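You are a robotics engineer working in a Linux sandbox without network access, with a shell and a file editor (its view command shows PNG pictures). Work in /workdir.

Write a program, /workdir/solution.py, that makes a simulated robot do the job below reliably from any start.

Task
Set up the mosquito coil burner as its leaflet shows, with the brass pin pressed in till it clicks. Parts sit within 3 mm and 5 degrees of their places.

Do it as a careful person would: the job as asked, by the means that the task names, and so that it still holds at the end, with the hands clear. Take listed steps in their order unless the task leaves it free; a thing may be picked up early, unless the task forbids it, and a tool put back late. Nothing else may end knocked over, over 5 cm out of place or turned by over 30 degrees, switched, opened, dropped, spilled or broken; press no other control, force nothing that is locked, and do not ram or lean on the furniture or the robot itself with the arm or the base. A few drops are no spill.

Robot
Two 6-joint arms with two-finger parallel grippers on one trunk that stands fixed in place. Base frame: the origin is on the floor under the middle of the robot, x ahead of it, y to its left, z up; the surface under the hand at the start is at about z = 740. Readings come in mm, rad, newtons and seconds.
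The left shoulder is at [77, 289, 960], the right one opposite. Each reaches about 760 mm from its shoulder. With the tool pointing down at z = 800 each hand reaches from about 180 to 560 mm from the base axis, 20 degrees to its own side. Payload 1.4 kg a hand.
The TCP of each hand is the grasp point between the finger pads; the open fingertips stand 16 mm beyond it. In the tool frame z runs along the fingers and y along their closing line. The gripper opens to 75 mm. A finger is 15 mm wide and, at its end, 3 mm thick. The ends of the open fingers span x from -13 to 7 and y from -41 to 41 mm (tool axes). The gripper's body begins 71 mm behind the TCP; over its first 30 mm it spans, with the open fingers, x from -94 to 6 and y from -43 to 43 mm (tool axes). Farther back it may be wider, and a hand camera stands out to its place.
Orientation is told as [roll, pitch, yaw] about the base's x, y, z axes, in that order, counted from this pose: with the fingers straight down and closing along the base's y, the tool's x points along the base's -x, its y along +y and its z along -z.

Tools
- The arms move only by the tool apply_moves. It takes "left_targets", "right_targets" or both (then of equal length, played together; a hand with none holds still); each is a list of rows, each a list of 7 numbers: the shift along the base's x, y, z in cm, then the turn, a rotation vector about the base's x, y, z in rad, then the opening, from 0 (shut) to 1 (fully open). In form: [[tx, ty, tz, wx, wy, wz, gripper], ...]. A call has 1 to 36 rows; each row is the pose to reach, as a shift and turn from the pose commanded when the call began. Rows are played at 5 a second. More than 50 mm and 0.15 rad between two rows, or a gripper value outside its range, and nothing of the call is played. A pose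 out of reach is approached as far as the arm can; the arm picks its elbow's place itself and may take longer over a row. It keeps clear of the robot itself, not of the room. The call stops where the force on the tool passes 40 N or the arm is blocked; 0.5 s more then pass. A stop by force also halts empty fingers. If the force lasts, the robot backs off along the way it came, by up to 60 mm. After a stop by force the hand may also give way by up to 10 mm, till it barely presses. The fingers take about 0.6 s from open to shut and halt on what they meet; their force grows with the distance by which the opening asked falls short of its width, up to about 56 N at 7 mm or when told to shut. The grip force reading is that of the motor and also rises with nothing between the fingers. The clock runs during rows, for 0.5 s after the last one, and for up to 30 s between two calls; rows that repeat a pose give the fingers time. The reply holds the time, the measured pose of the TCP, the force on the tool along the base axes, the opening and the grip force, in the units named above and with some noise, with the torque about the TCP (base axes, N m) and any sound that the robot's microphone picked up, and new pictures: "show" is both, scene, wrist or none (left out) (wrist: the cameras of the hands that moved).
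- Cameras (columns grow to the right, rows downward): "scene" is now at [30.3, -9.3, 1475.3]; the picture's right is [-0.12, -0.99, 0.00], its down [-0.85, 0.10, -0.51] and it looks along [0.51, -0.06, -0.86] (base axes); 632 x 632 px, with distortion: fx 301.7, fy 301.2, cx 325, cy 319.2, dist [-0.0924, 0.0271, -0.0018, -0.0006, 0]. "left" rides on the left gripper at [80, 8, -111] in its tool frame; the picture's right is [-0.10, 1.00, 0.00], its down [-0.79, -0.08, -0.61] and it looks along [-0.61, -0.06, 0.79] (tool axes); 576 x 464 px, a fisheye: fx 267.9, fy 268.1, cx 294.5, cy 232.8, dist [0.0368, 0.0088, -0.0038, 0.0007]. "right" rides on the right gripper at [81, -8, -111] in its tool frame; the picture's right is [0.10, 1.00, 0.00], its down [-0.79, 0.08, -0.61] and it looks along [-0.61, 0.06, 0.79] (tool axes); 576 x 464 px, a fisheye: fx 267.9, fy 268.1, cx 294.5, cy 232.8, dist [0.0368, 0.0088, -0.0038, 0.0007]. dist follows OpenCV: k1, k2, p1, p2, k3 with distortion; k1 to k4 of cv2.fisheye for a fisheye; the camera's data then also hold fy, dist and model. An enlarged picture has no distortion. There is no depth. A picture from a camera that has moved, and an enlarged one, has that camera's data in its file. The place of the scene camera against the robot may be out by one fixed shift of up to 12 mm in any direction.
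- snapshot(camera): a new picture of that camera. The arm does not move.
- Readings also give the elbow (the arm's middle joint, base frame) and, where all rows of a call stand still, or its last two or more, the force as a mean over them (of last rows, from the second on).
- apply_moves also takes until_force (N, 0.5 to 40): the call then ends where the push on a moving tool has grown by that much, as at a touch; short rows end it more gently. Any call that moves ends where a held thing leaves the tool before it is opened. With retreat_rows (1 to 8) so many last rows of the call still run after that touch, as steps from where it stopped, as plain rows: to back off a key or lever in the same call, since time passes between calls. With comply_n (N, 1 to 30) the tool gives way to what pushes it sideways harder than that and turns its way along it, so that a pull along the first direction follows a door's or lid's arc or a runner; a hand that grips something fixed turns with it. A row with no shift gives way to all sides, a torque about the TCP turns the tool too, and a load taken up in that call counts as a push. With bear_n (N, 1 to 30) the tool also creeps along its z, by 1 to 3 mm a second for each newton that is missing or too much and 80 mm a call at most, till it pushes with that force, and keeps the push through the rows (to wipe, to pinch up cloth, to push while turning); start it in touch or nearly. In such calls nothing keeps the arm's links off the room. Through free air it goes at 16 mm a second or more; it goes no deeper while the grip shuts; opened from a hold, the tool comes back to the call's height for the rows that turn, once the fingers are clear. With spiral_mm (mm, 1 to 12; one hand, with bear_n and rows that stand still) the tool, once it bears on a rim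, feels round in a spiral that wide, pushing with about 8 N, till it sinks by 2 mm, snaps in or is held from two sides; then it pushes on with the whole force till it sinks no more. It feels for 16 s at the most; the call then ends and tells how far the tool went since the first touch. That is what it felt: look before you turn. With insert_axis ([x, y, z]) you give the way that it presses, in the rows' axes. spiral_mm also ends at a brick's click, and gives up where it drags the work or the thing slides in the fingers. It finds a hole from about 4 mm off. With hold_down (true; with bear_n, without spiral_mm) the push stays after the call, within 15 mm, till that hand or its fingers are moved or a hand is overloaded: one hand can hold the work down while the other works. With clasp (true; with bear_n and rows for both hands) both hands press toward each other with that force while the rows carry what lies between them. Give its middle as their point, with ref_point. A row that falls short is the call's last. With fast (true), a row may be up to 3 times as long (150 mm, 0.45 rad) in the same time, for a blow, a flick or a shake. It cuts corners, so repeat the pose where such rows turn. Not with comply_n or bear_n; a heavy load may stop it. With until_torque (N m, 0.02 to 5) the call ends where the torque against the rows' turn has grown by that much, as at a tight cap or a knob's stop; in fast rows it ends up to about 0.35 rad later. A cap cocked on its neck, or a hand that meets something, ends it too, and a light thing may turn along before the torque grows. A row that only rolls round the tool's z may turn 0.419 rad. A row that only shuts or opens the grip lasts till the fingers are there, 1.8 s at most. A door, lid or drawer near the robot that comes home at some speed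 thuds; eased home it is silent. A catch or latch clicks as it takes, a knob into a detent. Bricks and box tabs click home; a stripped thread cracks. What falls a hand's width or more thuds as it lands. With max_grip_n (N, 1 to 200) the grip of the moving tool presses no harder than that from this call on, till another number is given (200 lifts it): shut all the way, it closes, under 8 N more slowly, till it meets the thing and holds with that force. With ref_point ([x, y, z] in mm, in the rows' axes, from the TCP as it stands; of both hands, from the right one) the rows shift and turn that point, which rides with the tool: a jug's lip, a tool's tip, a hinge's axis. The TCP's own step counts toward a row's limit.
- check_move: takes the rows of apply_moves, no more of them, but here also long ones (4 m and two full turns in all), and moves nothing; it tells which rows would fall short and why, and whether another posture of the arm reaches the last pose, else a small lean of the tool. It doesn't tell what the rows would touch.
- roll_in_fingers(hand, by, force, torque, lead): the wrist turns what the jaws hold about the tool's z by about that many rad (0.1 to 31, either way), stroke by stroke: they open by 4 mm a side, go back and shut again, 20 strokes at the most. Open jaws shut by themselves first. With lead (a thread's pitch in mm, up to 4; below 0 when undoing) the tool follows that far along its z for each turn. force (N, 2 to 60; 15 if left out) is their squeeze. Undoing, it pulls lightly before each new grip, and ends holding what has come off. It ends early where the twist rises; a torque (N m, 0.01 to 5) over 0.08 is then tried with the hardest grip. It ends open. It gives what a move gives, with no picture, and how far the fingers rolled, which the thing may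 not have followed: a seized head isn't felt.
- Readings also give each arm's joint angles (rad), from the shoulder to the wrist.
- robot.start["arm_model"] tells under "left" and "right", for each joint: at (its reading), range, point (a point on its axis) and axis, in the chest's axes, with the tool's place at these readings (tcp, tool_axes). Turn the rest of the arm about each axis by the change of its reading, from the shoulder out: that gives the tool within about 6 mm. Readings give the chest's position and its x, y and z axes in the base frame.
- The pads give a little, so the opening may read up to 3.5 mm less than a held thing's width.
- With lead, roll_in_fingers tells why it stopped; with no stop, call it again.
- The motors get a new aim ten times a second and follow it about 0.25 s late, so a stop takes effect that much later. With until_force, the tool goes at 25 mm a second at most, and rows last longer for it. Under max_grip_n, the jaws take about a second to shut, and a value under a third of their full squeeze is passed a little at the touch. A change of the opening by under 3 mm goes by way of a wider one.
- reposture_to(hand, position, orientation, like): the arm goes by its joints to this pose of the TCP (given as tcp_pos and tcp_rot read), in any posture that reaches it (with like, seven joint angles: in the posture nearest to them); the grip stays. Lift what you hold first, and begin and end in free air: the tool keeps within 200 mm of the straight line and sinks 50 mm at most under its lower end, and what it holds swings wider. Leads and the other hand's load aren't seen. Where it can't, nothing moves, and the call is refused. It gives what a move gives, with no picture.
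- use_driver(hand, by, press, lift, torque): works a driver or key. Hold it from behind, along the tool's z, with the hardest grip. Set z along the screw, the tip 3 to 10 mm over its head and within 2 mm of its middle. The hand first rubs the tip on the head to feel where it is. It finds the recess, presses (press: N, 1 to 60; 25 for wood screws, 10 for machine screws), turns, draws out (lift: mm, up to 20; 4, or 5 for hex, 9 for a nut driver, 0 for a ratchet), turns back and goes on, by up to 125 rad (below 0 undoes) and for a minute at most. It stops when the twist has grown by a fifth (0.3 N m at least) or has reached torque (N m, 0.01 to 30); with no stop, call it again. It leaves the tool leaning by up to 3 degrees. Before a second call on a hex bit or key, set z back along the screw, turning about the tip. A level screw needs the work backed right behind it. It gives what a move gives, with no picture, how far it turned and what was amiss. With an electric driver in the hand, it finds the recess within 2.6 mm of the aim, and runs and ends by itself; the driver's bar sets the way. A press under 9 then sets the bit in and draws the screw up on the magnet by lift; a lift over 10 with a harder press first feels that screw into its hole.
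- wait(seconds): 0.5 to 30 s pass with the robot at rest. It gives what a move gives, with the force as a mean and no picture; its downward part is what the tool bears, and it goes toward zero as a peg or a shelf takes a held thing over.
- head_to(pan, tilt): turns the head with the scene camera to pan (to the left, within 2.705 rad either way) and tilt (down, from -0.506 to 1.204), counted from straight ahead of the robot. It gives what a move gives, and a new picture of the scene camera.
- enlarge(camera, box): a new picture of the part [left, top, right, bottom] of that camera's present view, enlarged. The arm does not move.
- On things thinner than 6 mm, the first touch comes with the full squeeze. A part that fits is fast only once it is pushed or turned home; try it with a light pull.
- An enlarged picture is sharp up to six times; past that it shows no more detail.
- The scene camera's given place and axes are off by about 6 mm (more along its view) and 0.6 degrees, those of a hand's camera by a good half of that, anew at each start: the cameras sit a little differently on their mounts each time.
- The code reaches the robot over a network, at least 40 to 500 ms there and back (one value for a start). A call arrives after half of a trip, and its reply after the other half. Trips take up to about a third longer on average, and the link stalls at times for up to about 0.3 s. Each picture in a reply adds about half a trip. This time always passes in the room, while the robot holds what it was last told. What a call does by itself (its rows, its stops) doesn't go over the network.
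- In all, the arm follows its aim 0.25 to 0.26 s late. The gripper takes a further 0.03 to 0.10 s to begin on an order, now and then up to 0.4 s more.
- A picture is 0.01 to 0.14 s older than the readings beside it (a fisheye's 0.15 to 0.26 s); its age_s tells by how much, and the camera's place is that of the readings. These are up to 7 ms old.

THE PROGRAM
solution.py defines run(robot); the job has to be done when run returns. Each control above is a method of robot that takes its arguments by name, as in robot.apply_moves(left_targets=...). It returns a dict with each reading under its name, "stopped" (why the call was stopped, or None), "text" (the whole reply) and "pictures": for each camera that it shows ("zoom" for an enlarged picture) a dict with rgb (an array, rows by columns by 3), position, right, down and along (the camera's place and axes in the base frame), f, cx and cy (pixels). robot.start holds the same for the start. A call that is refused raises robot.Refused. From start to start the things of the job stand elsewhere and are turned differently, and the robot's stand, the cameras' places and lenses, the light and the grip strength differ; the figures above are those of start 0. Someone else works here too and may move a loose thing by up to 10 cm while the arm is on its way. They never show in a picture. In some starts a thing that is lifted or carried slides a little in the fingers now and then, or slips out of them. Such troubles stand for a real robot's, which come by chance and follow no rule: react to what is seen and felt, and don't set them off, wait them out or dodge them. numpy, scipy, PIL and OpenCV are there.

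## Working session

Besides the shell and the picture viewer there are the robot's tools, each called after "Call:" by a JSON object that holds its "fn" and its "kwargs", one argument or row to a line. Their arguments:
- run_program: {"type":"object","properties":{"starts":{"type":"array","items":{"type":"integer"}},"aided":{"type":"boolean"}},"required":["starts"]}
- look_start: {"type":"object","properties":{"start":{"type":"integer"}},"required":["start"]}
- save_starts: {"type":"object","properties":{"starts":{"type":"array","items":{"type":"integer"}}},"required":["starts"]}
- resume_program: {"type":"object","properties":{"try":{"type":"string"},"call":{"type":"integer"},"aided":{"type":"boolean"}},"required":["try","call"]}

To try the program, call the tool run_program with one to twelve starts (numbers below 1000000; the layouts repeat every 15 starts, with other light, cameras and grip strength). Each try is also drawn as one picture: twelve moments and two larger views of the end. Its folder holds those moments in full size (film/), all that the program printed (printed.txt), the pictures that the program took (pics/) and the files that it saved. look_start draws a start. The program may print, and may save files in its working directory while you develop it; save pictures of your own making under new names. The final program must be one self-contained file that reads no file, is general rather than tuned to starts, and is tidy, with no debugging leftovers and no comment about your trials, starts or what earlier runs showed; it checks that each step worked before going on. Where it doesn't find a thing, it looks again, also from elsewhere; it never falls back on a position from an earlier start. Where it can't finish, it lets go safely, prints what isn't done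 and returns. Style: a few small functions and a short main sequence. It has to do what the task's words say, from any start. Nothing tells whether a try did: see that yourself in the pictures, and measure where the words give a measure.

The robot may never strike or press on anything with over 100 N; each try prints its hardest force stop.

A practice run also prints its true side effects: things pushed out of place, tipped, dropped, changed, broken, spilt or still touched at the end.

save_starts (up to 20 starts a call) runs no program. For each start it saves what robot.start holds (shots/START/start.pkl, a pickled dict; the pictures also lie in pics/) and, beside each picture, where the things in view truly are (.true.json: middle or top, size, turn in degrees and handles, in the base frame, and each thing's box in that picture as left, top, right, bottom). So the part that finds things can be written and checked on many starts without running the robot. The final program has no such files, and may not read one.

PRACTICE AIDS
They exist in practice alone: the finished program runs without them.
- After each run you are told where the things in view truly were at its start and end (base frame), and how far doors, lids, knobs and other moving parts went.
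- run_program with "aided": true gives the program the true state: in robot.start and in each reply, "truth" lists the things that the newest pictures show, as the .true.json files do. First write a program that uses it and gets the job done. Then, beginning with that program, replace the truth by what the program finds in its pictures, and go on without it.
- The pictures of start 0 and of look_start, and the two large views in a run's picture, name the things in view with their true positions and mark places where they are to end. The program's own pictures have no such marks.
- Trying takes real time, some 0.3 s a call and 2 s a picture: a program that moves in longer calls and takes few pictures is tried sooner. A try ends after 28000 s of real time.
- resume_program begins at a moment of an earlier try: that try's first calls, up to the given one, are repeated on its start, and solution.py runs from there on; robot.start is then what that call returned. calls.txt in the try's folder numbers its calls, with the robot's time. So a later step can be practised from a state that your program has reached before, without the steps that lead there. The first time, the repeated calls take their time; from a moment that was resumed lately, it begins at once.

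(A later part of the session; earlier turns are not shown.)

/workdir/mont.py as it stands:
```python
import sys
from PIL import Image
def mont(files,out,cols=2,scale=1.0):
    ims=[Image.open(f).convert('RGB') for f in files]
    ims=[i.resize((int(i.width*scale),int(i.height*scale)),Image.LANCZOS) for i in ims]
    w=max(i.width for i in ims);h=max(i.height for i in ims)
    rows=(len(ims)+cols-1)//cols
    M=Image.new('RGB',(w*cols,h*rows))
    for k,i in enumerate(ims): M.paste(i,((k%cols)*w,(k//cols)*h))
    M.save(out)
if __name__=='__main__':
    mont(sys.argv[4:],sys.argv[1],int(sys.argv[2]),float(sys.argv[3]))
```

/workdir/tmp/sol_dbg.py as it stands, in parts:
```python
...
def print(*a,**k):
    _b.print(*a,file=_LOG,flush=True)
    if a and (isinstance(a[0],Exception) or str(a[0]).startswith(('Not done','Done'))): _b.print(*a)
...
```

Call:
{"fn": "run_program", "kwargs": {
  "starts": [60,61,63,64,65,66,67,68,69,70]
}}

```text
start 60: the program ran to its end; ended at 580 s after 224 calls; force stops 0; side effects: none; picture: runs/052_start60/film.png
truly, at the start (base frame, mm): burner dish middle [513.0, -100.0, 756.0], turned 62.0 degrees; ash pan middle [363.0, 117.0, 750.0], turned 34.0 degrees; mosquito coil middle [512.0, -266.0, 778.0], turned -83.0 degrees; burner cover middle [610.0, 128.0, 780.0], turned -76.0 degrees; coil pin middle [311.0, -145.0, 761.0], turned -12.0 degrees; coil rest middle [477.0, -270.0, 761.0], turned -83.0 degrees
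truly, at the end (base frame, mm): burner dish middle [514.0, -100.0, 756.0], turned 62.0 degrees; ash pan middle [514.0, -101.0, 762.0], turned 4.0 degrees; mosquito coil middle [513.0, -100.0, 795.0], turned -64.0 degrees; burner cover middle [512.0, -99.0, 802.0], turned -99.0 degrees; coil pin middle [514.0, -100.0, 782.0], turned -20.0 degrees; new drag disc middle [470.0, -530.0, 744.0], turned -90.0 degrees; coil rest middle [476.0, -268.0, 761.0], turned -82.0 degrees
INJECT drop coil 0
injected drop
Done: the burner is set up.

start 61: the program ran to its end; ended at 625 s after 284 calls; force stops 0; side effects: none; picture: runs/052_start61/film.png
truly, at the start (base frame, mm): burner dish middle [396.0, 28.0, 756.0], turned -157.0 degrees; ash pan middle [601.0, -108.0, 750.0], turned 51.0 degrees; mosquito coil middle [510.0, -314.0, 778.0], turned -90.0 degrees; burner cover middle [602.0, 76.0, 780.0], turned -76.0 degrees; coil pin middle [391.0, -94.0, 761.0], turned -85.0 degrees; coil rest middle [475.0, -314.0, 761.0], turned -90.0 degrees
truly, at the end (base frame, mm): burner dish middle [396.0, 28.0, 756.0], turned -157.0 degrees; ash pan middle [396.0, 27.0, 762.0], turned 49.0 degrees; mosquito coil middle [396.0, 29.0, 795.0], turned -107.0 degrees; burner cover middle [396.0, 29.0, 802.0], turned -92.0 degrees; coil pin middle [396.0, 28.0, 782.0], turned -73.0 degrees; new drag disc middle [470.0, -630.0, 744.0], turned -90.0 degrees; coil rest middle [475.0, -313.0, 761.0], turned -89.0 degrees
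the ash pan is not where it was
INJECT drop coil 0.78
injected drop
it found no way there; nothing moved
the coil has shifted in the fingers
Done: the burner is set up.

start 63: the program ran to its end; ended at 1162 s after 351 calls; force stops 0; side effects: none; picture: runs/052_start63/film.png
truly, at the start (base frame, mm): burner dish middle [384.0, -97.0, 756.0], turned 84.0 degrees; ash pan middle [369.0, 123.0, 750.0], turned 154.0 degrees; mosquito coil middle [524.0, -279.0, 778.0], turned -81.0 degrees; burner cover middle [572.0, -25.0, 780.0], turned -34.0 degrees; coil pin middle [645.0, -182.0, 761.0], turned 25.0 degrees; coil rest middle [490.0, -285.0, 761.0], turned -81.0 degrees; new drag disc middle [470.0, -530.0, 744.0], turned -90.0 degrees; reel spool middle [610.0, -505.0, 765.0], turned -90.0 degrees
truly, at the end (base frame, mm): burner dish middle [384.0, -98.0, 756.0], turned 84.0 degrees; ash pan middle [384.0, -97.0, 762.0], turned 130.0 degrees; mosquito coil middle [441.0, -145.0, 761.0], turned -102.0 degrees; burner cover middle [572.0, -25.0, 780.0], turned -34.0 degrees; coil pin middle [384.0, -98.0, 783.0], turned 61.0 degrees; new drag disc middle [470.0, -530.0, 744.0], turned -90.0 degrees; coil rest middle [489.0, -284.0, 761.0], turned -81.0 degrees
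INJECT drop coil 0.67
injected drop
cannot see the coil
cannot see the coil
the coil is not where it was
the coil is not where it was
the coil is not where it was
the coil is not where it was
the coil is not where it was
the coil is not where it was
the coil is not where it was
the coil is not where it was
the coil is not where it was
Not done, still to be fitted: coil, cover.

start 64: the program ran to its end; ended at 611 s after 272 calls; force stops 0; side effects: none; picture: runs/052_start64/film.png
truly, at the start (base frame, mm): burner dish middle [359.0, 15.0, 756.0], turned -29.0 degrees; ash pan middle [502.0, 179.0, 750.0], turned -92.0 degrees; mosquito coil middle [606.0, -127.0, 778.0], turned -98.0 degrees; burner cover middle [660.0, 184.0, 780.0], turned -33.0 degrees; coil pin middle [496.0, -214.0, 761.0], turned -71.0 degrees; coil rest middle [572.0, -122.0, 761.0], turned -98.0 degrees; new drag disc middle [470.0, -430.0, 744.0], turned -90.0 degrees
truly, at the end (base frame, mm): burner dish middle [359.0, 15.0, 756.0], turned -29.0 degrees; ash pan middle [360.0, 15.0, 762.0], turned -113.0 degrees; mosquito coil middle [360.0, 14.0, 795.0], turned -112.0 degrees; burner cover middle [358.0, 16.0, 802.0], turned -66.0 degrees; coil pin middle [359.0, 15.0, 782.0], turned -35.0 degrees; new drag disc middle [470.0, -430.0, 744.0], turned -90.0 degrees
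the ash pan is not where it was
INJECT drop coil 0.72
injected drop
the fingers missed the coil
Done: the burner is set up.

start 65: the program ran to its end; ended at 586 s after 231 calls; force stops 0; side effects: none; picture: runs/052_start65/film.png
truly, at the start (base frame, mm): burner dish middle [447.0, -42.0, 756.0], turned 33.0 degrees; ash pan middle [599.0, 226.0, 750.0], turned 70.0 degrees; mosquito coil middle [556.0, -270.0, 778.0], turned -106.0 degrees; burner cover middle [630.0, 11.0, 780.0], turned 95.0 degrees; coil pin middle [299.0, -199.0, 761.0], turned -167.0 degrees; coil rest middle [522.0, -260.0, 761.0], turned -106.0 degrees; new drag disc middle [470.0, -530.0, 744.0], turned -90.0 degrees
truly, at the end (base frame, mm): burner dish middle [447.0, -42.0, 756.0], turned 33.0 degrees; ash pan middle [448.0, -42.0, 762.0], turned 36.0 degrees; mosquito coil middle [448.0, -42.0, 795.0], turned -136.0 degrees; burner cover middle [447.0, -41.0, 802.0], turned 80.0 degrees; coil pin middle [447.0, -42.0, 782.0], turned -157.0 degrees; new drag disc middle [470.0, -530.0, 744.0], turned -90.0 degrees; coil rest middle [521.0, -258.0, 761.0], turned -105.0 degrees
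INJECT drop coil 0.54
injected drop
Done: the burner is set up.

start 66: the program ran to its end; ended at 503 s after 238 calls; force stops 0; side effects: none; picture: runs/052_start66/film.png
truly, at the start (base frame, mm): burner dish middle [400.0, 83.0, 756.0], turned -5.0 degrees; ash pan middle [494.0, 351.0, 750.0], turned -92.0 degrees; mosquito coil middle [498.0, -50.0, 778.0], turned -87.0 degrees; burner cover middle [658.0, -52.0, 780.0], turned -3.0 degrees; coil pin middle [505.0, -199.0, 761.0], turned 96.0 degrees; coil rest middle [463.0, -52.0, 761.0], turned -87.0 degrees; new drag disc middle [470.0, -330.0, 744.0], turned -90.0 degrees; reel spool middle [610.0, -305.0, 765.0], turned -90.0 degrees
truly, at the end (base frame, mm): burner dish middle [401.0, 83.0, 756.0], turned -5.0 degrees; ash pan middle [402.0, 82.0, 762.0], turned -112.0 degrees; mosquito coil middle [401.0, 83.0, 795.0], turned 110.0 degrees; burner cover middle [400.0, 82.0, 802.0], turned 21.0 degrees; coil pin middle [401.0, 83.0, 782.0], turned 131.0 degrees; new drag disc middle [470.0, -330.0, 744.0], turned -90.0 degrees; scrap tray middle [490.0, -680.0, 751.0], turned -90.0 degrees
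the ash pan is not where it was
INJECT drop coil 0.05
injected drop
Done: the burner is set up.

start 67: the program ran to its end; ended at 921 s after 430 calls; force stops 0; side effects: none; picture: runs/052_start67/film.png
truly, at the start (base frame, mm): burner dish middle [447.0, 72.0, 756.0], turned 59.0 degrees; ash pan middle [652.0, 34.0, 750.0], turned -28.0 degrees; mosquito coil middle [489.0, -120.0, 778.0], turned -86.0 degrees; burner cover middle [521.0, 356.0, 780.0], turned 94.0 degrees; coil pin middle [530.0, 237.0, 761.0], turned -179.0 degrees; new drag disc middle [470.0, -380.0, 744.0], turned -90.0 degrees; reel spool middle [610.0, -355.0, 765.0], turned -90.0 degrees; coil rest middle [454.0, -122.0, 761.0], turned -86.0 degrees; scrap tray middle [490.0, -730.0, 751.0], turned -90.0 degrees; pressure plate middle [680.0, -455.0, 746.0], turned -90.0 degrees
truly, at the end (base frame, mm): burner dish middle [446.0, 72.0, 756.0], turned 59.0 degrees; ash pan middle [446.0, 72.0, 762.0], turned -11.0 degrees; mosquito coil middle [447.0, 73.0, 795.0], turned -136.0 degrees; burner cover middle [446.0, 72.0, 802.0], turned 57.0 degrees; coil pin middle [446.0, 72.0, 783.0], turned 146.0 degrees; new drag disc middle [470.0, -380.0, 744.0], turned -90.0 degrees; scrap tray middle [490.0, -730.0, 751.0], turned -90.0 degrees
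the ash pan does not go in
INJECT drop coil 0.56
injected drop
the fingers missed the coil
Done: the burner is set up.

start 68: the program ran to its end; ended at 715 s after 328 calls; force stops 0; side effects: none; picture: runs/052_start68/film.png
truly, at the start (base frame, mm): burner dish middle [417.0, 41.0, 756.0], turned -45.0 degrees; ash pan middle [427.0, 251.0, 750.0], turned -119.0 degrees; mosquito coil middle [460.0, -145.0, 778.0], turned -116.0 degrees; burner cover middle [634.0, 256.0, 780.0], turned -43.0 degrees; coil pin middle [569.0, 83.0, 761.0], turned -67.0 degrees; coil rest middle [429.0, -130.0, 761.0], turned -116.0 degrees
truly, at the end (base frame, mm): burner dish middle [417.0, 41.0, 756.0], turned -45.0 degrees; ash pan middle [418.0, 41.0, 762.0], turned -136.0 degrees; mosquito coil middle [418.0, 41.0, 795.0], turned -33.0 degrees; burner cover middle [417.0, 42.0, 802.0], turned -75.0 degrees; new drag disc middle [470.0, -430.0, 744.0], turned -90.0 degrees
the left arm was stopped: stopped in row 4 (left hand): the held thing left the tool; the commanded pose is now the measured one
INJECT drop coil 0.41
injected drop
the coil is not where it was
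the coil is not where it was
the coil is not where it was
the coil is not where it was
Done: the burner is set up.

start 69: the program ran to its end; ended at 471 s after 225 calls; force stops 0; side effects: none; picture: runs/052_start69/film.png
truly, at the start (base frame, mm): burner dish middle [486.0, 47.0, 756.0], turned -153.0 degrees; ash pan middle [351.0, 210.0, 750.0], turned 178.0 degrees; mosquito coil middle [510.0, -99.0, 778.0], turned -94.0 degrees; burner cover middle [587.0, 313.0, 780.0], turned -141.0 degrees; coil pin middle [610.0, 16.0, 761.0], turned 33.0 degrees; coil rest middle [475.0, -96.0, 761.0], turned -94.0 degrees; new drag disc middle [470.0, -380.0, 744.0], turned -90.0 degrees
truly, at the end (base frame, mm): burner dish middle [487.0, 46.0, 756.0], turned -153.0 degrees; ash pan middle [488.0, 47.0, 762.0], turned 164.0 degrees; mosquito coil middle [487.0, 46.0, 795.0], turned -58.0 degrees; burner cover middle [486.0, 47.0, 802.0], turned -173.0 degrees; new drag disc middle [470.0, -380.0, 744.0], turned -90.0 degrees; scrap tray middle [490.0, -730.0, 751.0], turned -90.0 degrees
INJECT drop coil 0
injected drop
Done: the burner is set up.

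start 70: the program ran to its end; ended at 531 s after 239 calls; force stops 0; side effects: none; picture: runs/052_start70/film.png
truly, at the start (base frame, mm): burner dish middle [418.0, -11.0, 756.0], turned -140.0 degrees; ash pan middle [535.0, 232.0, 750.0], turned 132.0 degrees; mosquito coil middle [574.0, -287.0, 778.0], turned -111.0 degrees; burner cover middle [615.0, -68.0, 780.0], turned -157.0 degrees; coil pin middle [394.0, -183.0, 761.0], turned -1.0 degrees; coil rest middle [542.0, -275.0, 761.0], turned -111.0 degrees
truly, at the end (base frame, mm): burner dish middle [418.0, -11.0, 756.0], turned -140.0 degrees; ash pan middle [419.0, -12.0, 762.0], turned 102.0 degrees; mosquito coil middle [419.0, -10.0, 795.0], turned -70.0 degrees; burner cover middle [417.0, -10.0, 802.0], turned -141.0 degrees; coil pin middle [418.0, -11.0, 782.0], turned 18.0 degrees; new drag disc middle [470.0, -530.0, 744.0], turned -90.0 degrees
INJECT drop coil 0
injected drop
Done: the burner is set up.
```

```bash
cd /workdir; ./lg 67 | awk '/FIT pin/{exit} 1' | cut -c1-140
```

```text
/workdir/runs/052_start67
clear []
FIT ash pan after call 4
survey []
 plan left fits True at [651. 29. 740.] lean 0 tilt 45 q [0.37 1.28 0.81 0.32 1.25 -0.33]
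 plan left fits True at [651. 29. 740.] lean 0 tilt 50 q [0.34 1.31 0.8 0.27 1.2 -0.32]
pick ['left', 'ash pan']
 settle [646. 34.4 789.9] miss [-0.4 0.7 -0.7] F [-1.7 0.5 0.1] gap 52.0 t 34.5
 settle [646. 34.4 771.9] miss [-0.7 -0.4 -0.2] F [-1.5 -0.4 -1. ] gap 52.0 t 39.3
 settle [646. 34.4 759.9] miss [0.4 -0.7 0. ] F [0.9 -0.8 0.4] gap 52.0 t 44.1
 grip (0, 25) force 21.0 F [0.7 0.4 0.1] gap 31.5 t 47.2
lift ['left']
 settle [647.2 34.7 778.2] miss [-5.7 3.6 -11.2] F [-0.1 0.5 0.5] gap 31.5 t 52.6
insert ['left', 'ash pan']
hover ['left', 'ash pan']
 OFF [0.8 -0.42 52.85] lean 0.7 held [0.28 0.24 10.04] bend [-0.7 -3.5 0.6] [-12. -5. 4.]
 settle [439.4 72.8 813.2] miss [1.3 -0.4 2.7] F [0.1 -0.2 -1. ] gap 31.5 t 67.3
 OFF [1.31 -0.81 43.75] lean 0.4 held [0.27 0.2 10.09] bend [-0.6 -3.5 0.5] [-12. -5. 3.]
 settle [439.4 72.9 799.2] miss [-0.1 -0.6 1. ] F [-0.2 -0.2 -1.3] gap 31.5 t 72.5
 OFF [-0.48 -0.98 28.22] lean 0.1 held [0.44 0.25 9.89] bend [-0.6 -3.5 0.5] [-12. -6. 4.]
 settle [439.6 72.7 799.2] miss [-0. -0. 1.6] F [1.1 0.1 -0.4] gap 31.5 t 77.0
 OFF [0.06 0.04 28.83] lean 0.4 held [0.38 0.23 9.88] bend [-0.6 -3.6 0.5] [-12. -6. 4.]
 settle [439. 73.1 792.2] miss [-0.1 -0.2 0.1] F [-0.6 -0.3 -1.4] gap 31.5 t 83.4
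 settle [439. 73.1 789.7] miss [0.2 0.2 0.1] F [-0.4 0.5 -1.7] gap 31.5 t 87.6
 settle [439. 73.1 787.2] miss [0.1 0.1 0.2] F [-0.2 0.7 -0.5] gap 31.5 t 91.8
 OFF [-0.41 0.52 15.25] lean 0.1 held [0.36 0.2 9.99] bend [-0.6 -3.5 0.5] [-12. -6. 4.]
 settle [439.5 72.8 771.2] miss [0.4 -0.3 1.3] F [0.2 -0.3 -0.2] gap 31.5 t 99.0
 OFF [22.79 -14.66 -0.97] lean 4.1 held [-16.56 -1.54 32.29] bend [-0.6 -3.5 0.5] [-12. -5. 4.]
lift ['left']
 settle [439.9 73.4 790.5] miss [0.3 0.1 0.4] F [1.1 0.2 -1.2] gap 31.5 t 105.2
hover ['left', 'ash pan']
 OFF [-5.64 4.3 51.48] lean 1.5 held [0.23 0.21 10.07] bend [-0.6 -3.6 0.5] [-13. -7. 3.]
 settle [439.4 72.9 813.2] miss [0.8 0.5 0.8] F [-1. 0.3 -1.1] gap 31.5 t 121.1
 OFF [1.36 1.03 41.59] lean 0.2 held [0.27 0.19 10.05] bend [-0.6 -3.6 0.5] [-13. -6. 3.]
 settle [439.4 72.9 799.2] miss [-1. 0.4 -0.7] F [-1. -0.4 0.2] gap 31.5 t 126.0
 OFF [-0.89 1.13 26.7 ] lean 0.4 held [0.35 0.19 9.97] bend [-0.6 -3.6 0.5] [-12. -6. 4.]
 settle [439.5 72.8 799.2] miss [-0.2 0.4 -0.7] F [-0.1 0.1 -1.5] gap 31.5 t 130.6
 OFF [-0.12 0.59 26.19] lean 0.1 held [0.34 0.2 9.99] bend [-0.6 -3.5 0.5] [-12. -5. 4.]
 settle [438.9 73.2 792.2] miss [0.1 -0. -0.2] F [0.8 0.6 -1.3] gap 31.5 t 136.7
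 settle [438.9 73.2 789.7] miss [-0.6 -0.8 -0.4] F [-0.6 0.8 0. ] gap 31.5 t 141.0
 settle [438.9 73.2 787.2] miss [0.1 -0.5 0.7] F [0.3 -0.6 -0.7] gap 31.5 t 145.2
 OFF [-0.4 -0.14 15.69] lean 0.1 held [0.29 0.17 10.11] bend [-0.6 -3.6 0.5] [-12. -5. 4.]
 settle [439.4 72.9 771.3] miss [0.4 0. 1. ] F [-0.3 -0.3 -0.4] gap 31.5 t 152.3
 OFF [17.18 -10.99 -0.73] lean 2.0 held [-12.24 -0.54 26.54] bend [-0.6 -3.5 0.5] [-12. -5. 4.]
lift ['left']
 settle [439.7 73. 790.4] miss [-0.2 0.2 0.1] F [0.2 -0.7 -1.5] gap 31.5 t 158.6
hover ['left', 'ash pan']
 OFF [-1.53 1.23 52.13] lean 0.1 held [0.31 0.22 10.02] bend [-0.6 -3.5 0.6] [-12. -5. 4.]
 settle [439.5 72.8 813.2] miss [0.1 -0.8 -0. ] F [-0.4 0.7 -1.6] gap 31.5 t 173.3
 OFF [-0.77 -2.12 41.25] lean 0.1 held [0.31 0.21 9.96] bend [-0.6 -3.6 0.5] [-13. -6. 4.]
 settle [439.5 72.8 799.2] miss [-0.6 -0.5 0. ] F [0.2 0.2 -1.3] gap 31.5 t 178.3
 OFF [-0.44 -0.21 26.87] lean 0.1 held [0.43 0.21 9.84] bend [-0.6 -3.5 0.5] [-12. -6. 4.]
 settle [439.1 73.1 792.2] miss [0.1 -0.1 0.2] F [0.6 0.1 -1.3] gap 31.5 t 184.4
 settle [439.1 73.1 789.7] miss [0.1 0. 0.6] F [0.1 0.3 -0.9] gap 31.5 t 188.7
 settle [439.1 73.1 787.2] miss [1.1 -0.4 0.9] F [-1.3 0.4 -1.4] gap 31.5 t 192.9
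 OFF [0.85 -0.1 16.12] lean 0.2 held [0.29 0.18 10.06] bend [-0.6 -3.5 0.5] [-12. -6. 4.]
 settle [439.4 72.9 771.2] miss [0.6 0.1 1.2] F [-0.4 -1.2 -0.5] gap 31.5 t 200.0
 OFF [-6.01 6.39 1.07] lean 0.1 held [5.57 1.56 2.53] bend [-0.6 -3.5 0.5] [-12. -6. 4.]
lift ['left']
 settle [440.6 73.4 790.5] miss [0.4 -0.5 0.6] F [-0.7 0.3 -1.1] gap 31.5 t 206.3
hover ['left', 'ash pan']
 OFF [0.95 -0.04 52.9 ] lean 0.2 held [0.28 0.22 10.01] bend [-0.6 -3.6 0.5] [-12. -6. 4.]
 settle [439.5 72.8 813.2] miss [0.1 0.1 -0.2] F [-0.4 -0.2 -1.4] gap 31.5 t 222.4
 OFF [0.47 0.41 40.58] lean 0.1 held [0.32 0.22 9.91] bend [-0.6 -3.6 0.5] [-12. -5. 3.]
 settle [439.6 72.8 799.2] miss [0.4 0.3 0.1] F [-0.7 0.6 -1.4] gap 31.5 t 227.3
 OFF [0.36 0.41 27.29] lean 0.2 held [0.34 0.17 9.97] bend [-0.6 -3.5 0.5] [-12. -5. 4.]
 settle [439. 73.2 792.2] miss [-0.1 -0.6 -0.3] F [0.2 1. -0.8] gap 31.5 t 233.7
 settle [439. 73.2 789.7] miss [-0.2 -0.6 0.5] F [-0.5 0.3 -0.4] gap 31.5 t 237.9
 settle [439. 73.2 787.2] miss [-0.1 0. 0.6] F [0.4 0.6 -0.8] gap 31.2 t 242.2
 OFF [-0.69 -0.2 15.45] lean 0.1 held [0.38 0.18 9.94] bend [-0.6 -3.5 0.5] [-12. -6. 4.]
 settle [439.6 72.8 771.2] miss [0.1 -0.5 0.9] F [-0.1 -0.6 -0.4] gap 31.2 t 249.2
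 OFF [21.53 -13.88 -0.84] lean 2.0 held [-15.28 -0.2 30.61] bend [-0.6 -3.5 0.5] [-12. -6. 4.]
lift ['left']
 settle [439.5 72.3 790.6] miss [-0.9 0.3 -0.3] F [0.8 -0.6 -1.1] gap 31.2 t 255.5
hover ['left', 'ash pan']
 OFF [-3.05 1.56 50.38] lean 0.4 held [0.26 0.22 9.97] bend [-0.6 -3.5 0.5] [-12. -5. 4.]
 settle [439.5 72.8 813.2] miss [-0.3 -0.2 -0.7] F [0.8 0. -1.3] gap 31.2 t 270.3
 OFF [-0.18 -0. 40.53] lean 0.1 held [0.36 0.24 9.86] bend [-0.5 -3.5 0.4] [-12. -5. 4.]
 settle [439.6 72.7 799.2] miss [0.4 -0.6 1.1] F [-0.6 0.2 -0.6] gap 31.2 t 275.3
 OFF [0.43 -0.43 28.08] lean 0.1 held [0.42 0.25 9.84] bend [-0.6 -3.5 0.5] [-12. -5. 4.]
 settle [439. 73. 792.2] miss [0.1 0.3 -0.6] F [-1.1 -0.1 -1.2] gap 31.2 t 281.6
 settle [439. 73. 789.7] miss [0.2 0.5 -0.3] F [-1.7 0.3 0.1] gap 31.2 t 285.8
 settle [439. 73. 787.2] miss [0. -0.1 -0. ] F [-2. 0.6 -2.7] gap 31.2 t 290.1
 OFF [-0.39 0.51 14.52] lean 0.2 held [0.42 0.21 9.92] bend [-0.5 -3.4 0.5] [-12. -5. 4.]
 settle [439.6 72.8 771.2] miss [0.5 0. 0.9] F [-0.6 -0.5 -0.2] gap 31.2 t 297.1
 OFF [16.49 -10.55 -0.52] lean 0.4 held [-11.49 -0.44 25.42] bend [-0.6 -3.6 0.5] [-12. -5. 4.]
lift ['left']
 settle [439.7 72.7 790.5] miss [0.2 0.5 -0.3] F [0.6 0.4 -0.6] gap 31.2 t 303.4
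the ash pan does not go in
clear []
set_down ['left']
 plan left fits True at [300. -20. 740.] lean 0 tilt 15 q [0.9 0.71 1.79 0.45 1.55 -0.02]
 settle [291.9 -9.7 785.9] miss [1.7 -0.2 2. ] F [-0.5 0.6 -1.1] gap 31.2 t 319.6
 settle [291.9 -9.7 774.9] miss [-0.4 0.4 0.4] F [0. 1. -0.5] gap 31.2 t 324.4
 settle [291.9 -9.7 768.9] miss [0.3 -0.6 1. ] F [1. 0.1 -1.5] gap 31.2 t 328.7
 settle [291.9 -9.7 762.9] miss [-1.1 1.1 0.2] F [-0.6 0.6 -0.9] gap 31.2 t 332.9
 settle [291.9 -9.7 756.9] miss [1.6 -3.3 4.8] F [0.1 -0.5 0.1] gap 31.2 t 337.1
 settle [291.9 -9.7 750.9] miss [5.2 -7.2 10.1] F [-0.3 0.2 1.4] gap 31.2 t 341.4
 settle [297.1 -17. 760. ] miss [0.5 -0.4 1.3] F [0. 1.1 -0.7] gap 31.2 t 345.4
release ['left']
 grip (51.8,) force 0.0 F [0.3 0.3 -0.5] gap 51.2 t 347.3
 settle [297.9 -17.2 783.2] miss [2.2 -3.2 4.2] F [0.6 -0.4 -0.2] gap 51.2 t 352.3
FIT ash pan after call 155
survey []
 plan left fits True at [300. -21. 740.] lean 0 tilt 15 q [0.9 0.71 1.78 0.45 1.55 -0.02]
 plan left fits True at [300. -21. 740.] lean 0 tilt 15 q [0.89 0.7 1.77 0.48 1.54 -0.03]
pick ['left', 'ash pan']
 settle [298.3 -19.2 793.2] miss [-0.5 -0.2 1.5] F [0.3 0.3 0.2] gap 51.2 t 383.2
 settle [298.3 -19.2 775.2] miss [0.3 0.4 0.5] F [-0.7 0.7 0.1] gap 51.2 t 387.8
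 settle [298.3 -19.2 763.2] miss [0.5 -0.5 1.3] F [-0.2 -0.5 -0.4] gap 51.2 t 392.7
 grip (0, 25) force 20.5 F [-0.1 -0.2 0. ] gap 31.2 t 395.8
lift ['left']
 settle [299.5 -19.4 782.1] miss [-1.7 2. -2.7] F [0.6 0.8 -0.7] gap 31.2 t 401.2
insert ['left', 'ash pan']
hover ['left', 'ash pan']
 OFF [1.96 -3.39 51.77] lean 0.5 held [1.14 0.18 10.62] bend [-1.1 -3.1 0.6] [-11. -9. -0.]
 settle [444.8 70.2 817.1] miss [-1.5 -0.1 -3. ] F [0.2 0.2 -1.5] gap 31.2 t 413.2
 OFF [-1.53 0.57 38.06] lean 0.5 held [1.16 0.18 10.61] bend [-0.9 -3.2 0.6] [-11. -8. -0.]
 settle [444.8 70.2 803. ] miss [-0.1 0.5 -0.2] F [0.2 -0.2 -0.9] gap 31.2 t 417.9
 OFF [-0.34 0.29 26.98] lean 0.4 held [1.16 0.19 10.6 ] bend [-1.1 -3.5 0.6] [-12. -8. -0.]
 settle [444.2 70.6 796. ] miss [-0.1 -0.4 0.4] F [0. -0.6 -1.1] gap 31.2 t 423.7
 settle [444.2 70.6 793.5] miss [-0.2 0. 0.1] F [-0.7 0.3 -0.5] gap 31.2 t 428.0
 settle [444.2 70.6 791. ] miss [-0.5 -0.6 -0.4] F [0. -0.7 -0.4] gap 31.2 t 432.2
 OFF [-0.99 0.18 14.48] lean 0.3 held [1.16 0.19 10.59] bend [-1. -3.6 0.6] [-12. -7. -0.]
 settle [444.8 70.2 775. ] miss [0.2 -0.3 1.4] F [0.3 0.3 -2.2] gap 31.2 t 439.1
 OFF [-0.16 -0.43 0.4 ] lean 0.3 held [1.18 0.19 10.51] bend [-1.1 -3.6 0.6] [-12. -7. -0.]
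release ['left']
 grip (51.8,) force 0.0 F [0.1 0. -1.6] gap 52.2 t 441.6
 settle [444.7 69.6 798.3] miss [0.9 -0.9 2.1] F [-0.9 0.5 0. ] gap 52.2 t 446.6
check ['left', 'ash pan']
 CHECK [-0.12 -0.42 0.11] 0.2 0.74
clear []
```

```bash
cd /workdir && for s in 63 68 61; do echo == $s; awk '/INJECT at/{f=1} /FIT cover/{f=0} f' runs/052_start$s/log.txt | grep -v 'glide\|#.* \(dish\|cover\)\|clear\|survey' | sed 's/  */ /g' | cut -c1-125 | awk '/^ #/{ if ($3<0.6 && $6>0) {n++; next} } 1' | head -50; done
```

```text
== 63
INJECT at [ 444.09 -141.61 832.25]
 grip (64.5,) force 0.1 F [ 1. 0.5 -0.3] gap 64.7 t 285.1
 grip (0,) force 45.4 F [-0.1 -0.2 -1.1] gap 0.0 t 288.7
injected drop
 grip (16.0,) force 0.1 F [ 1.4 0.4 -0.1] gap 16.0 t 290.5
FIT coil after call 140
cannot see the coil
FIT coil after call 154
cannot see the coil
FIT coil after call 168
 #140 coil 0.60 at [ 604. -510.8 705.7] lean 25.1 moved [ 19. -36.8 -54. ] 2.9s
 #142 coil 0.62 at [ 577.8 -520.3 733.7] lean 54.7 moved [ -6.3 -46.3 -26.7] 2.3s
 plan right fits False at [ 556. -501. 764.] lean 55 tilt -84 q [-0.62 0.99 1.35 0.7 1.17 1.89]
the coil is not where it was
FIT coil after call 190
 #157 coil 0.61 at [ 571.3 -491.3 744.7] lean 36.4 moved [ 14.7 8.8 -18.2] 2.8s
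 #158 coil 0.61 at [ 577.1 -515.9 732.9] lean 50.5 moved [ 20.9 -15.8 -30.4] 2.3s
 plan right fits True at [ 569. -459. 765.] lean 25 tilt -18 q [-0.23 1.12 0.89 1.1 1.45 -1.74]
the coil is not where it was
FIT coil after call 208
 #181 coil 0.60 at [ 550.3 -445.3 786.3] lean 26.3 moved [-18.7 14.9 21. ] 3.3s
 #183 coil 0.60 at [ 564.8 -503. 749.5] lean 51.2 moved [ -3.4 -42.7 -16.4] 2.5s
 #198 coil 0.60 at [ 582.3 -522.8 727.8] lean 51.9 moved [ 14.2 -62.6 -38. ] 2.6s
 plan right fits False at [ 557. -500. 763.] lean 52 tilt 32 q [-0.25 1.23 0.72 1.15 1.64 -1.47]
the coil is not where it was
FIT coil after call 228
 #207 coil 0.61 at [ 557.6 -484. 761.2] lean 37.4 moved [ 0.2 15.4 -1. ] 2.8s
 #208 coil 0.62 at [ 580.1 -518.2 729.1] lean 49.1 moved [ 23.1 -18.9 -33.4] 2.4s
 #224 coil 0.56 at [415.6 -79.6 791.8] lean 48.8 moved [25.5 6.4 31.8] 3.4s
 #225 coil 0.60 at [438.6 -70.3 738.7] lean 57.1 moved [ 48.7 15.7 -21.7] 2.7s
 #226 coil 0.58 at [408. -45.8 706.2] lean 72.2 moved [ 18.4 40.2 -54.7] 2.5s
 #230 coil 0.61 at [ 581.6 -521.2 728.2] lean 51.8 moved [ 24.6 -21.9 -34.3] 2.2s
 plan right fits False at [ 557. -499. 763.] lean 52 tilt 32 q [-0.24 1.24 0.71 1.16 1.64 -1.45]
the coil is not where it was
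FIT coil after call 250
 #238 coil 0.61 at [ 540.8 -450.8 790.5] lean 26.2 moved [-16.6 47.3 28.6] 3.2s
 #239 coil 0.60 at [ 537.6 -466. 788. ] lean 33.7 moved [-19.4 32.2 25.8] 3.0s
 #240 coil 0.61 at [ 562.4 -500.6 751.6] lean 50.5 moved [ 5.8 -2.5 -10.9] 2.5s
 #255 coil 0.60 at [ 554.5 -495.7 765.5] lean 49.0 moved [-2.1 2.4 3. ] 2.5s
 plan right fits True at [ 557. -498. 762.] lean 49 tilt -47 q [-0.46 1.16 0.82 1.23 1.66 1.87]
the coil is not where it was
FIT coil after call 270
 #265 coil 0.61 at [ 571.6 -510.4 739.2] lean 51.7 moved [ 14.5 -12.9 -22.5] 2.8s
 #278 coil 0.60 at [ 592.9 -495.9 722.6] lean 23.7 moved [ 34.9 1.5 -38.5] 3.4s
 #280 coil 0.62 at [ 586.3 -525.8 722.4] lean 51.1 moved [ 29.2 -28.3 -39.3] 2.6s
 plan right fits False at [ 557. -500. 762.] lean 51 tilt 39 q [-0.34 0.91 1.34 0.46 1.91 0.54]
the coil is not where it was
FIT coil after call 290
 #289 coil 0.60 at [ 522.3 -449.2 809.7] lean 32.7 moved [-35.2 49.7 47.7] 3.1s
 #290 coil 0.61 at [ 587.6 -525.5 719.1] lean 49.5 moved [ 30.4 -26.6 -43.2] 2.5s
== 68
INJECT at [449.53 -65.79 836.95]
 grip (64.5,) force 0.1 F [ 0.3 -0.7 0.2] gap 64.7 t 327.9
 grip (0,) force 43.7 F [0.1 0.8 0.4] gap 0.0 t 331.7
injected drop
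 grip (16.0,) force 0.0 F [-1.1 -0.8 -0.2] gap 16.0 t 333.6
FIT coil after call 153
 #84 coil 0.95 at [451.5 -67.2 737.1] lean 0.7 moved [ 5.5 -3.2 -8.5] 0.9s
 plan right fits True at [450. -67. 740.] lean 0 tilt 20 q [ 0.5 0.83 1.55 0.53 1.3 -0.79]
 #86 coil 0.91 at [451.1 -67.1 740.4] lean 0.6 moved [ 1.3 -0.1 0.4] 7.5s
 plan right fits True at [450. -67. 740.] lean 0 tilt 40 q [ 0.45 0.67 2.02 -0.17 1.26 -0.38]
 #87 coil 0.72 at [449. -68.3 740.8] lean 1.0 moved [-0.8 -1.3 0.8] 3.5s
pick ['right', 'coil']
 settle [445. -71.6 786.5] miss [0.8 0.4 1.2] F [-0.7 0. -0.2] gap 70.5 t 369.9
 #88 coil 0.61 at [449.5 -67.9 740.2] lean 0.0 moved [-0.3 -1. 0.2] 1.5s
 #89 coil 0.61 at [449.4 -68. 740.2] lean 0.1 moved [-0.4 -1.1 0.2] 3.1s
 settle [445.8 -72.4 768.5] miss [ 0.9 -0. 0.6] F [0. 1.1 0.1] gap 70.5 t 376.6
 #90 coil 0.48 at [449.7 -66.5 739.2] lean 0.3 moved [-0.1 0.5 -0.8] 0.4s
 #91 coil 0.39 at [456.1 -52.1 735.5] lean 8.6 moved [ 6.2 14.8 -4.5] 2.3s
the coil is not where it was
FIT coil after call 173
 #93 coil 0.95 at [451.2 -67.2 737.3] lean 0.7 moved [ 5.2 -3.2 -8. ] 0.9s
 plan right fits True at [450. -67. 740.] lean 0 tilt 20 q [ 0.49 0.84 1.53 0.56 1.3 -0.79]
 #95 coil 0.91 at [451.7 -64. 738.8] lean 0.9 moved [ 2.1 2.9 -1.2] 6.9s
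 plan right fits True at [450. -67. 740.] lean 0 tilt 40 q [ 0.46 0.67 2.02 -0.17 1.26 -0.37]
 #96 coil 0.71 at [449.6 -68.5 741.1] lean 0.9 moved [-0. -1.6 1.1] 2.2s
pick ['right', 'coil']
 settle [444.8 -71.6 786.5] miss [ 0.1 0.2 -0.4] F [-0.8 -0.2 1.2] gap 70.5 t 417.0
 #97 coil 0.59 at [448.6 -67.2 740.2] lean 0.1 moved [-1. -0.3 0.2] 0.7s
 #98 coil 0.59 at [448.6 -67.2 740.2] lean 0.1 moved [-1. -0.3 0.2] 3.0s
 settle [445.8 -72.5 768.5] miss [-0.1 -0.6 1.5] F [ 1.1 0. -0.5] gap 70.5 t 423.6
 #99 coil 0.48 at [449.6 -67. 739.3] lean 0.3 moved [-0. -0.1 -0.7] 0.4s
 #100 coil 0.37 at [454.1 -57.3 737. ] lean 8.2 moved [ 4.5 9.6 -3. ] 1.0s
the coil is not where it was
FIT coil after call 193
 #102 coil 0.95 at [451.6 -67.2 736.7] lean 0.8 moved [ 5.6 -3.2 -8.6] 0.6s
 plan right fits True at [450. -67. 740.] lean 0 tilt 20 q [ 0.49 0.83 1.54 0.55 1.3 -0.78]
 #104 coil 0.91 at [451.5 -64.7 738.8] lean 0.8 moved [ 1.9 2.2 -1.2] 5.0s
 plan right fits True at [450. -67. 740.] lean 0 tilt 40 q [ 0.45 0.67 2.02 -0.17 1.26 -0.37]
 #105 coil 0.72 at [449.3 -66.8 740.7] lean 0.9 moved [-0.3 0.1 0.7] 1.5s
pick ['right', 'coil']
 settle [444.7 -71.4 786.5] miss [-1.3 0.1 -0.8] F [ 1.2 0.2 -0.3] gap 70.5 t 460.0
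 #106 coil 0.60 at [449. -68.5 740.4] lean 0.1 moved [-0.7 -1.6 0.4] 0.2s
 #107 coil 0.60 at [448.8 -68.6 740.4] lean 0.0 moved [-0.8 -1.7 0.4] 0.6s
 settle [445.7 -72.3 768.5] miss [-0.5 -0.3 0.1] F [-0.3 -0.4 0.5] gap 70.5 t 465.6
 #108 coil 0.47 at [450.3 -67.8 739.1] lean 0.4 moved [ 0.6 -0.8 -0.9] 0.2s
 #109 coil 0.39 at [456.4 -54.1 735.8] lean 8.9 moved [ 6.7 12.8 -4.2] 0.6s
the coil is not where it was
FIT coil after call 213
 #111 coil 0.95 at [451.3 -67.2 737.5] lean 0.6 moved [ 5.3 -3.2 -8.1] 0.6s
 plan right fits True at [450. -67. 740.] lean 0 tilt 20 q [ 0.49 0.83 1.54 0.55 1.3 -0.78]
== 61
INJECT at [459.09 -44.49 837.27]
 grip (64.5,) force 0.1 F [-1.2 -1.2 -0.1] gap 64.1 t 282.1
 grip (0,) force 42.5 F [ 0.1 -0.5 0.4] gap 0.0 t 285.6
injected drop
 grip (16.0,) force 0.0 F [0.7 1.7 0.1] gap 16.0 t 287.4
FIT coil after call 138
 #76 coil 0.85 at [471.4 -45.8 736.2] lean 1.3 moved [ 5.4 0.2 -4.3] 2.8s
 plan right fits True at [469. -46. 740.] lean 0 tilt 0 q [0.47 0.96 1.34 0.81 1.55 1.72]
 #78 coil 0.91 at [458.1 -47.9 746.1] lean 3.7 moved [-10.9 -2.3 6.1] 21.7s
 plan right fits True at [469. -46. 740.] lean 0 tilt 15 q [ 0.56 1.01 1.18 0.96 1.35 -1.73]
 #79 coil 0.90 at [472.2 -51.5 734.1] lean 1.3 moved [ 3.2 -5.9 -5.9] 2.5s
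pick ['right', 'coil']
 settle [468.9 -48.8 787.2] miss [ -5.5 -10. 30.5] F [0.1 0.2 3.2] gap 70.9 t 325.8
 #80 coil 0.90 at [469.9 -47. 738.9] lean 0.2 moved [ 0.9 -1.4 -1.1] 0.3s
 settle [468.8 -48.8 769.2] miss [-2.9 -8.3 43.8] F [-2.1 1.1 6.5] gap 70.9 t 331.8
 #81 coil 0.90 at [468. -46.2 734.4] lean 0.4 moved [-1. -0.6 -5.6] 0.3s
 !! call 155 apply_moves heard None stopped stopped in row 5 (right hand): the arm was blocked (forearm on something outside)
it found no way there; nothing moved
FIT coil after call 158
 #83 coil 0.85 at [471.1 -45.8 736.5] lean 1.2 moved [ 5.1 0.2 -3.9] 0.8s
 plan right fits True at [469. -46. 740.] lean 0 tilt 40 q [ 0.38 1.02 1.29 0.78 0.91 -1.46]
 #85 coil 0.93 at [447.3 -30.7 754.6] lean 5.1 moved [-21.6 14.9 14.6] 9.3s
 plan right fits True at [469. -46. 740.] lean 0 tilt 40 q [ 0.39 0.98 1.34 0.79 0.83 -1.45]
 #86 coil 0.87 at [469.1 -44. 740.1] lean 0.2 moved [0.1 1.6 0.1] 4.1s
pick ['right', 'coil']
 settle [469.5 -52.3 786.5] miss [ 0.5 -1.1 -2.7] F [-0.8 -1. -0.5] gap 70.9 t 371.3
 #87 coil 0.87 at [469.2 -46.3 739.7] lean 0.1 moved [ 0.3 -0.7 -0.3] 0.6s
 settle [469.5 -52.3 768.5] miss [ 0.2 -0.6 -0.7] F [-0.1 -0.7 -0.7] gap 70.9 t 376.0
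 #88 coil 0.86 at [469.2 -45.5 740.6] lean 0.1 moved [0.3 0.1 0.6] 0.3s
 settle [469.5 -52.3 756.5] miss [ 0.9 -0.1 0.5] F [-0.7 -0.5 -0.6] gap 70.9 t 380.6
 #89 coil 0.87 at [468.7 -45. 739.6] lean 0.1 moved [-0.3 0.6 -0.4] 0.7s
 grip (0, 20) force 16.9 F [-0.6 -0.1 0.6] gap 50.8 t 384.0
lift ['right']
 settle [470.5 -53.3 775.5] miss [ 1.1 -1.6 -1.4] F [ 0.9 -0.6 0.1] gap 50.8 t 389.4
 #90 coil 0.33 at [471.8 -53.3 755.1] lean 4.6 moved [ 1.7 -6. -1.5] 0.2s
 #91 coil 0.00 at [454.6 -43.8 746. ] lean 19.7 moved [-15.6 3.5 -10.5] 2.0s
the coil has shifted in the fingers
set_down ['right']
 plan right fits True at [ 540. -140. 740.] lean 0 tilt 15 q [0.32 0.98 1.28 0.58 1.58 0.08]
 settle [ 532.2 -141.2 782.5] miss [-1.1 1.2 0.2] F [0.4 0.2 0.4] gap 50.8 t 407.2
 settle [ 532.2 -141.2 771.5] miss [-1. 0.4 -0.1] F [ 0.6 -0.3 -1. ] gap 50.8 t 411.8
 settle [ 532.2 -141.2 765.5] miss [-0.9 0.3 -0.5] F [ 0.4 0.7 -0.6] gap 50.8 t 416.0
 settle [ 532.2 -141.2 759.5] miss [-0.6 -0.2 0.6] F [ 0.8 -0.5 -0.4] gap 50.8 t 420.1
 settle [ 532.2 -141.2 753.5] miss [-0.4 0.1 0.8] F [0.1 1. 0.1] gap 50.8 t 424.3
 settle [ 532.2 -141.2 747.5] miss [1. 0.8 2.5] F [-0.4 0.2 -1. ] gap 50.8 t 428.5
 settle [ 532.2 -141.2 741.5] miss [5. 2.3 7.9] F [ 0.1 0.4 -0.2] gap 50.8 t 432.6
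 settle [ 537.2 -138.9 748.4] miss [0.2 0.8 1.3] F [-1.1 -0.3 0.1] gap 50.8 t 436.4
release ['right']
 grip (70.5,) force 0.1 F [-0.7 0.3 -0.8] gap 70.7 t 438.2
 settle [ 537.6 -138.4 771.7] miss [-1.8 -0. -0.8] F [-0.7 -0.2 0.2] gap 70.7 t 443.1
```

```bash
cd /workdir && grep -B4 'OFF \[ *\(22.79\|17.18\|-6.01\|21.53\|16.49\)' runs/052_start67/log.txt | grep '#' | cut -c1-110; sed -n 148,158p runs/052_start61/calls.txt; ls runs/052_start61/film runs/052_start61/pics | sed -n 1,16p; ls runs/052_start61/pics | grep -v json | tail -n +60 | head -30 | tr '\n' ' '; grep -A28 'FIT coil after call 138' runs/052_start61/log.txt | grep 'glide\|settle' | cut -c1-130
```

```text
      #27 ash pan 0.72 at [468.7  53.7 751. ] lean 4.2 moved [ 22.3 -15.2  -1.3] 0.1s
      #28 dish 0.79 at [445.9  68.4 740. ] lean 0.0 moved [-0.  -0.8  0. ] 0.3s
      #42 ash pan 0.81 at [463.3  58.1 751.1] lean 1.9 moved [ 16.9 -11.   -0.9] 0.1s
      #43 dish 0.80 at [446.1  69.1 739.8] lean 0.1 moved [ 0.1 -0.1 -0.2] 0.3s
      #54 ash pan 0.83 at [439.4  75.2 753. ] lean 0.1 moved [-7.2  5.9  0.8] 0.1s
      #55 dish 0.80 at [445.4  68.8 739.9] lean 0.1 moved [-0.6 -0.4 -0.1] 0.3s
      #66 ash pan 0.83 at [467.7  55.3 750.6] lean 2.0 moved [ 21.6 -13.3  -1.3] 0.3s
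      #67 dish 0.77 at [446.2  69.2 739.5] lean 0.0 moved [ 0.2  0.  -0.5] 0.4s
      #78 ash pan 0.80 at [462.8  58.7 751. ] lean 0.5 moved [ 16.3 -10.5  -0.9] 0.2s
      #79 dish 0.78 at [446.3  69.2 739.6] lean 0.1 moved [ 0.3  0.  -0.4] 0.5s
148 318.8 s apply_moves
149 320.3 s apply_moves
150 320.4 s enlarge
151 325.8 s apply_moves
152 325.9 s enlarge
153 331.8 s apply_moves
154 331.8 s enlarge
155 333.7 s apply_moves
156 335.3 s apply_moves
157 342.3 s apply_moves
158 343.4 s head_to
runs/052_start61/film:
00_0s.png
01_33s.png
02_71s.png
03_99s.png
04_127s.png
05_155s.png
06_212s.png
07_266s.png
08_332s.png
09_407s.png
10_534s.png
11_625s.png

runs/052_start61/pics:
000_left.json
124_zoom.png 125_zoom.png 128_zoom.png 129_zoom.png 133_zoom.png 134_zoom.png 137_scene.png 138_zoom.png 139_zoom.png 140_zoom.png 141_zoom.png 143_zoom.png 147_zoom.png 149_zoom.png 151_zoom.png 154_zoom.png 157_zoom.png 166_scene.png 167_zoom.png 168_zoom.png 169_zoom.png 170_zoom.png 173_zoom.png 178_zoom.png 180_zoom.png 183_zoom.png 188_scene.png 189_zoom.png 190_zoom.png 191_zoom.png     glide [467.2 -46.3 869.1] miss [ 2.6 -0.2  2.8] F [0.8 0.2 0.2] gap 70.9 t 303.9
    glide [467.2 -46.3 821.1] miss [ 0.8 -0.4  3.7] F [-0.1 -0.5  0.8] gap 70.9 t 305.2
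    glide [474.  -45.5 874.2] miss [ 0.8 -0.6 -5.9] F [ 0.7 -0.1 -1.2] gap 70.9 t 313.6
    glide [469.4 -48.8 874.2] miss [-10.5 -14.6  -9.5] F [ 2.1 -0.9 -1. ] gap 70.9 t 318.8
    glide [469.4 -48.8 802.2] miss [ -5.9 -14.2   9.4] F [ 0.  -0.6  0.5] gap 70.9 t 320.3
    settle [468.9 -48.8 787.2] miss [ -5.5 -10.   30.5] F [0.1 0.2 3.2] gap 70.9 t 325.8
    settle [468.8 -48.8 769.2] miss [-2.9 -8.3 43.8] F [-2.1  1.1  6.5] gap 70.9 t 331.8
    glide [459.7 -57.1 895.7] miss [ 3.5 -0.3 -9.2] F [-1.6 -0.2  0.4] gap 70.9 t 335.3
    glide [ 200. -480.  960.] miss [ 3.6 -0.6 -3.3] F [ 0.  -0.5  0.1] gap 70.9 t 342.3
```

```bash
cd /workdir && d=runs/052_start67; grep -B1 '#27 \|#42 \|#54 \|#66 \|#78 ' $d/log.txt | grep '#' | cut -c1-110;  python3 mont.py tmp/m.jpg 4 0.7 $d/v026.jpg $d/v027.jpg $d/v053.jpg $d/v054.jpg runs/052_start68/v087.jpg runs/052_start68/v090.jpg runs/052_start61/v089.jpg runs/052_start61/v090.jpg; python3 - <<'E'
from PIL import Image
a=Image.open('/workdir/runs/052_start61/film/08_332s.png').convert('RGB'); print(a.size)
import glob
f=sorted(glob.glob('/workdir/runs/052_start63/pics/*_scene.png')); print(f[:8])
b=Image.open(f[5]).convert('RGB')
m=Image.new('RGB',(1600,800)); m.paste(a.resize((800,800*a.size[1]//a.size[0])),(0,0)); m.paste(b.crop((260,240,460,440)).resize((800,800),Image.BICUBIC),(800,0)); m.save('/workdir/tmp/m2.jpg')
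E
```

```text
      #27 ash pan 0.72 at [468.7  53.7 751. ] lean 4.2 moved [ 22.3 -15.2  -1.3] 0.1s
      #42 ash pan 0.81 at [463.3  58.1 751.1] lean 1.9 moved [ 16.9 -11.   -0.9] 0.1s
      #54 ash pan 0.83 at [439.4  75.2 753. ] lean 0.1 moved [-7.2  5.9  0.8] 0.1s
      #66 ash pan 0.83 at [467.7  55.3 750.6] lean 2.0 moved [ 21.6 -13.3  -1.3] 0.3s
      #78 ash pan 0.80 at [462.8  58.7 751. ] lean 0.5 moved [ 16.3 -10.5  -0.9] 0.2s
(640, 400)
['/workdir/runs/052_start63/pics/000_scene.png', '/workdir/runs/052_start63/pics/006_scene.png', '/workdir/runs/052_start63/pics/070_scene.png', '/workdir/runs/052_start63/pics/140_scene.png', '/workdir/runs/052_start63/pics/169_scene.png', '/workdir/runs/052_start63/pics/176_scene.png', '/workdir/runs/052_start63/pics/180_scene.png', '/workdir/runs/052_start63/pics/184_scene.png']
```

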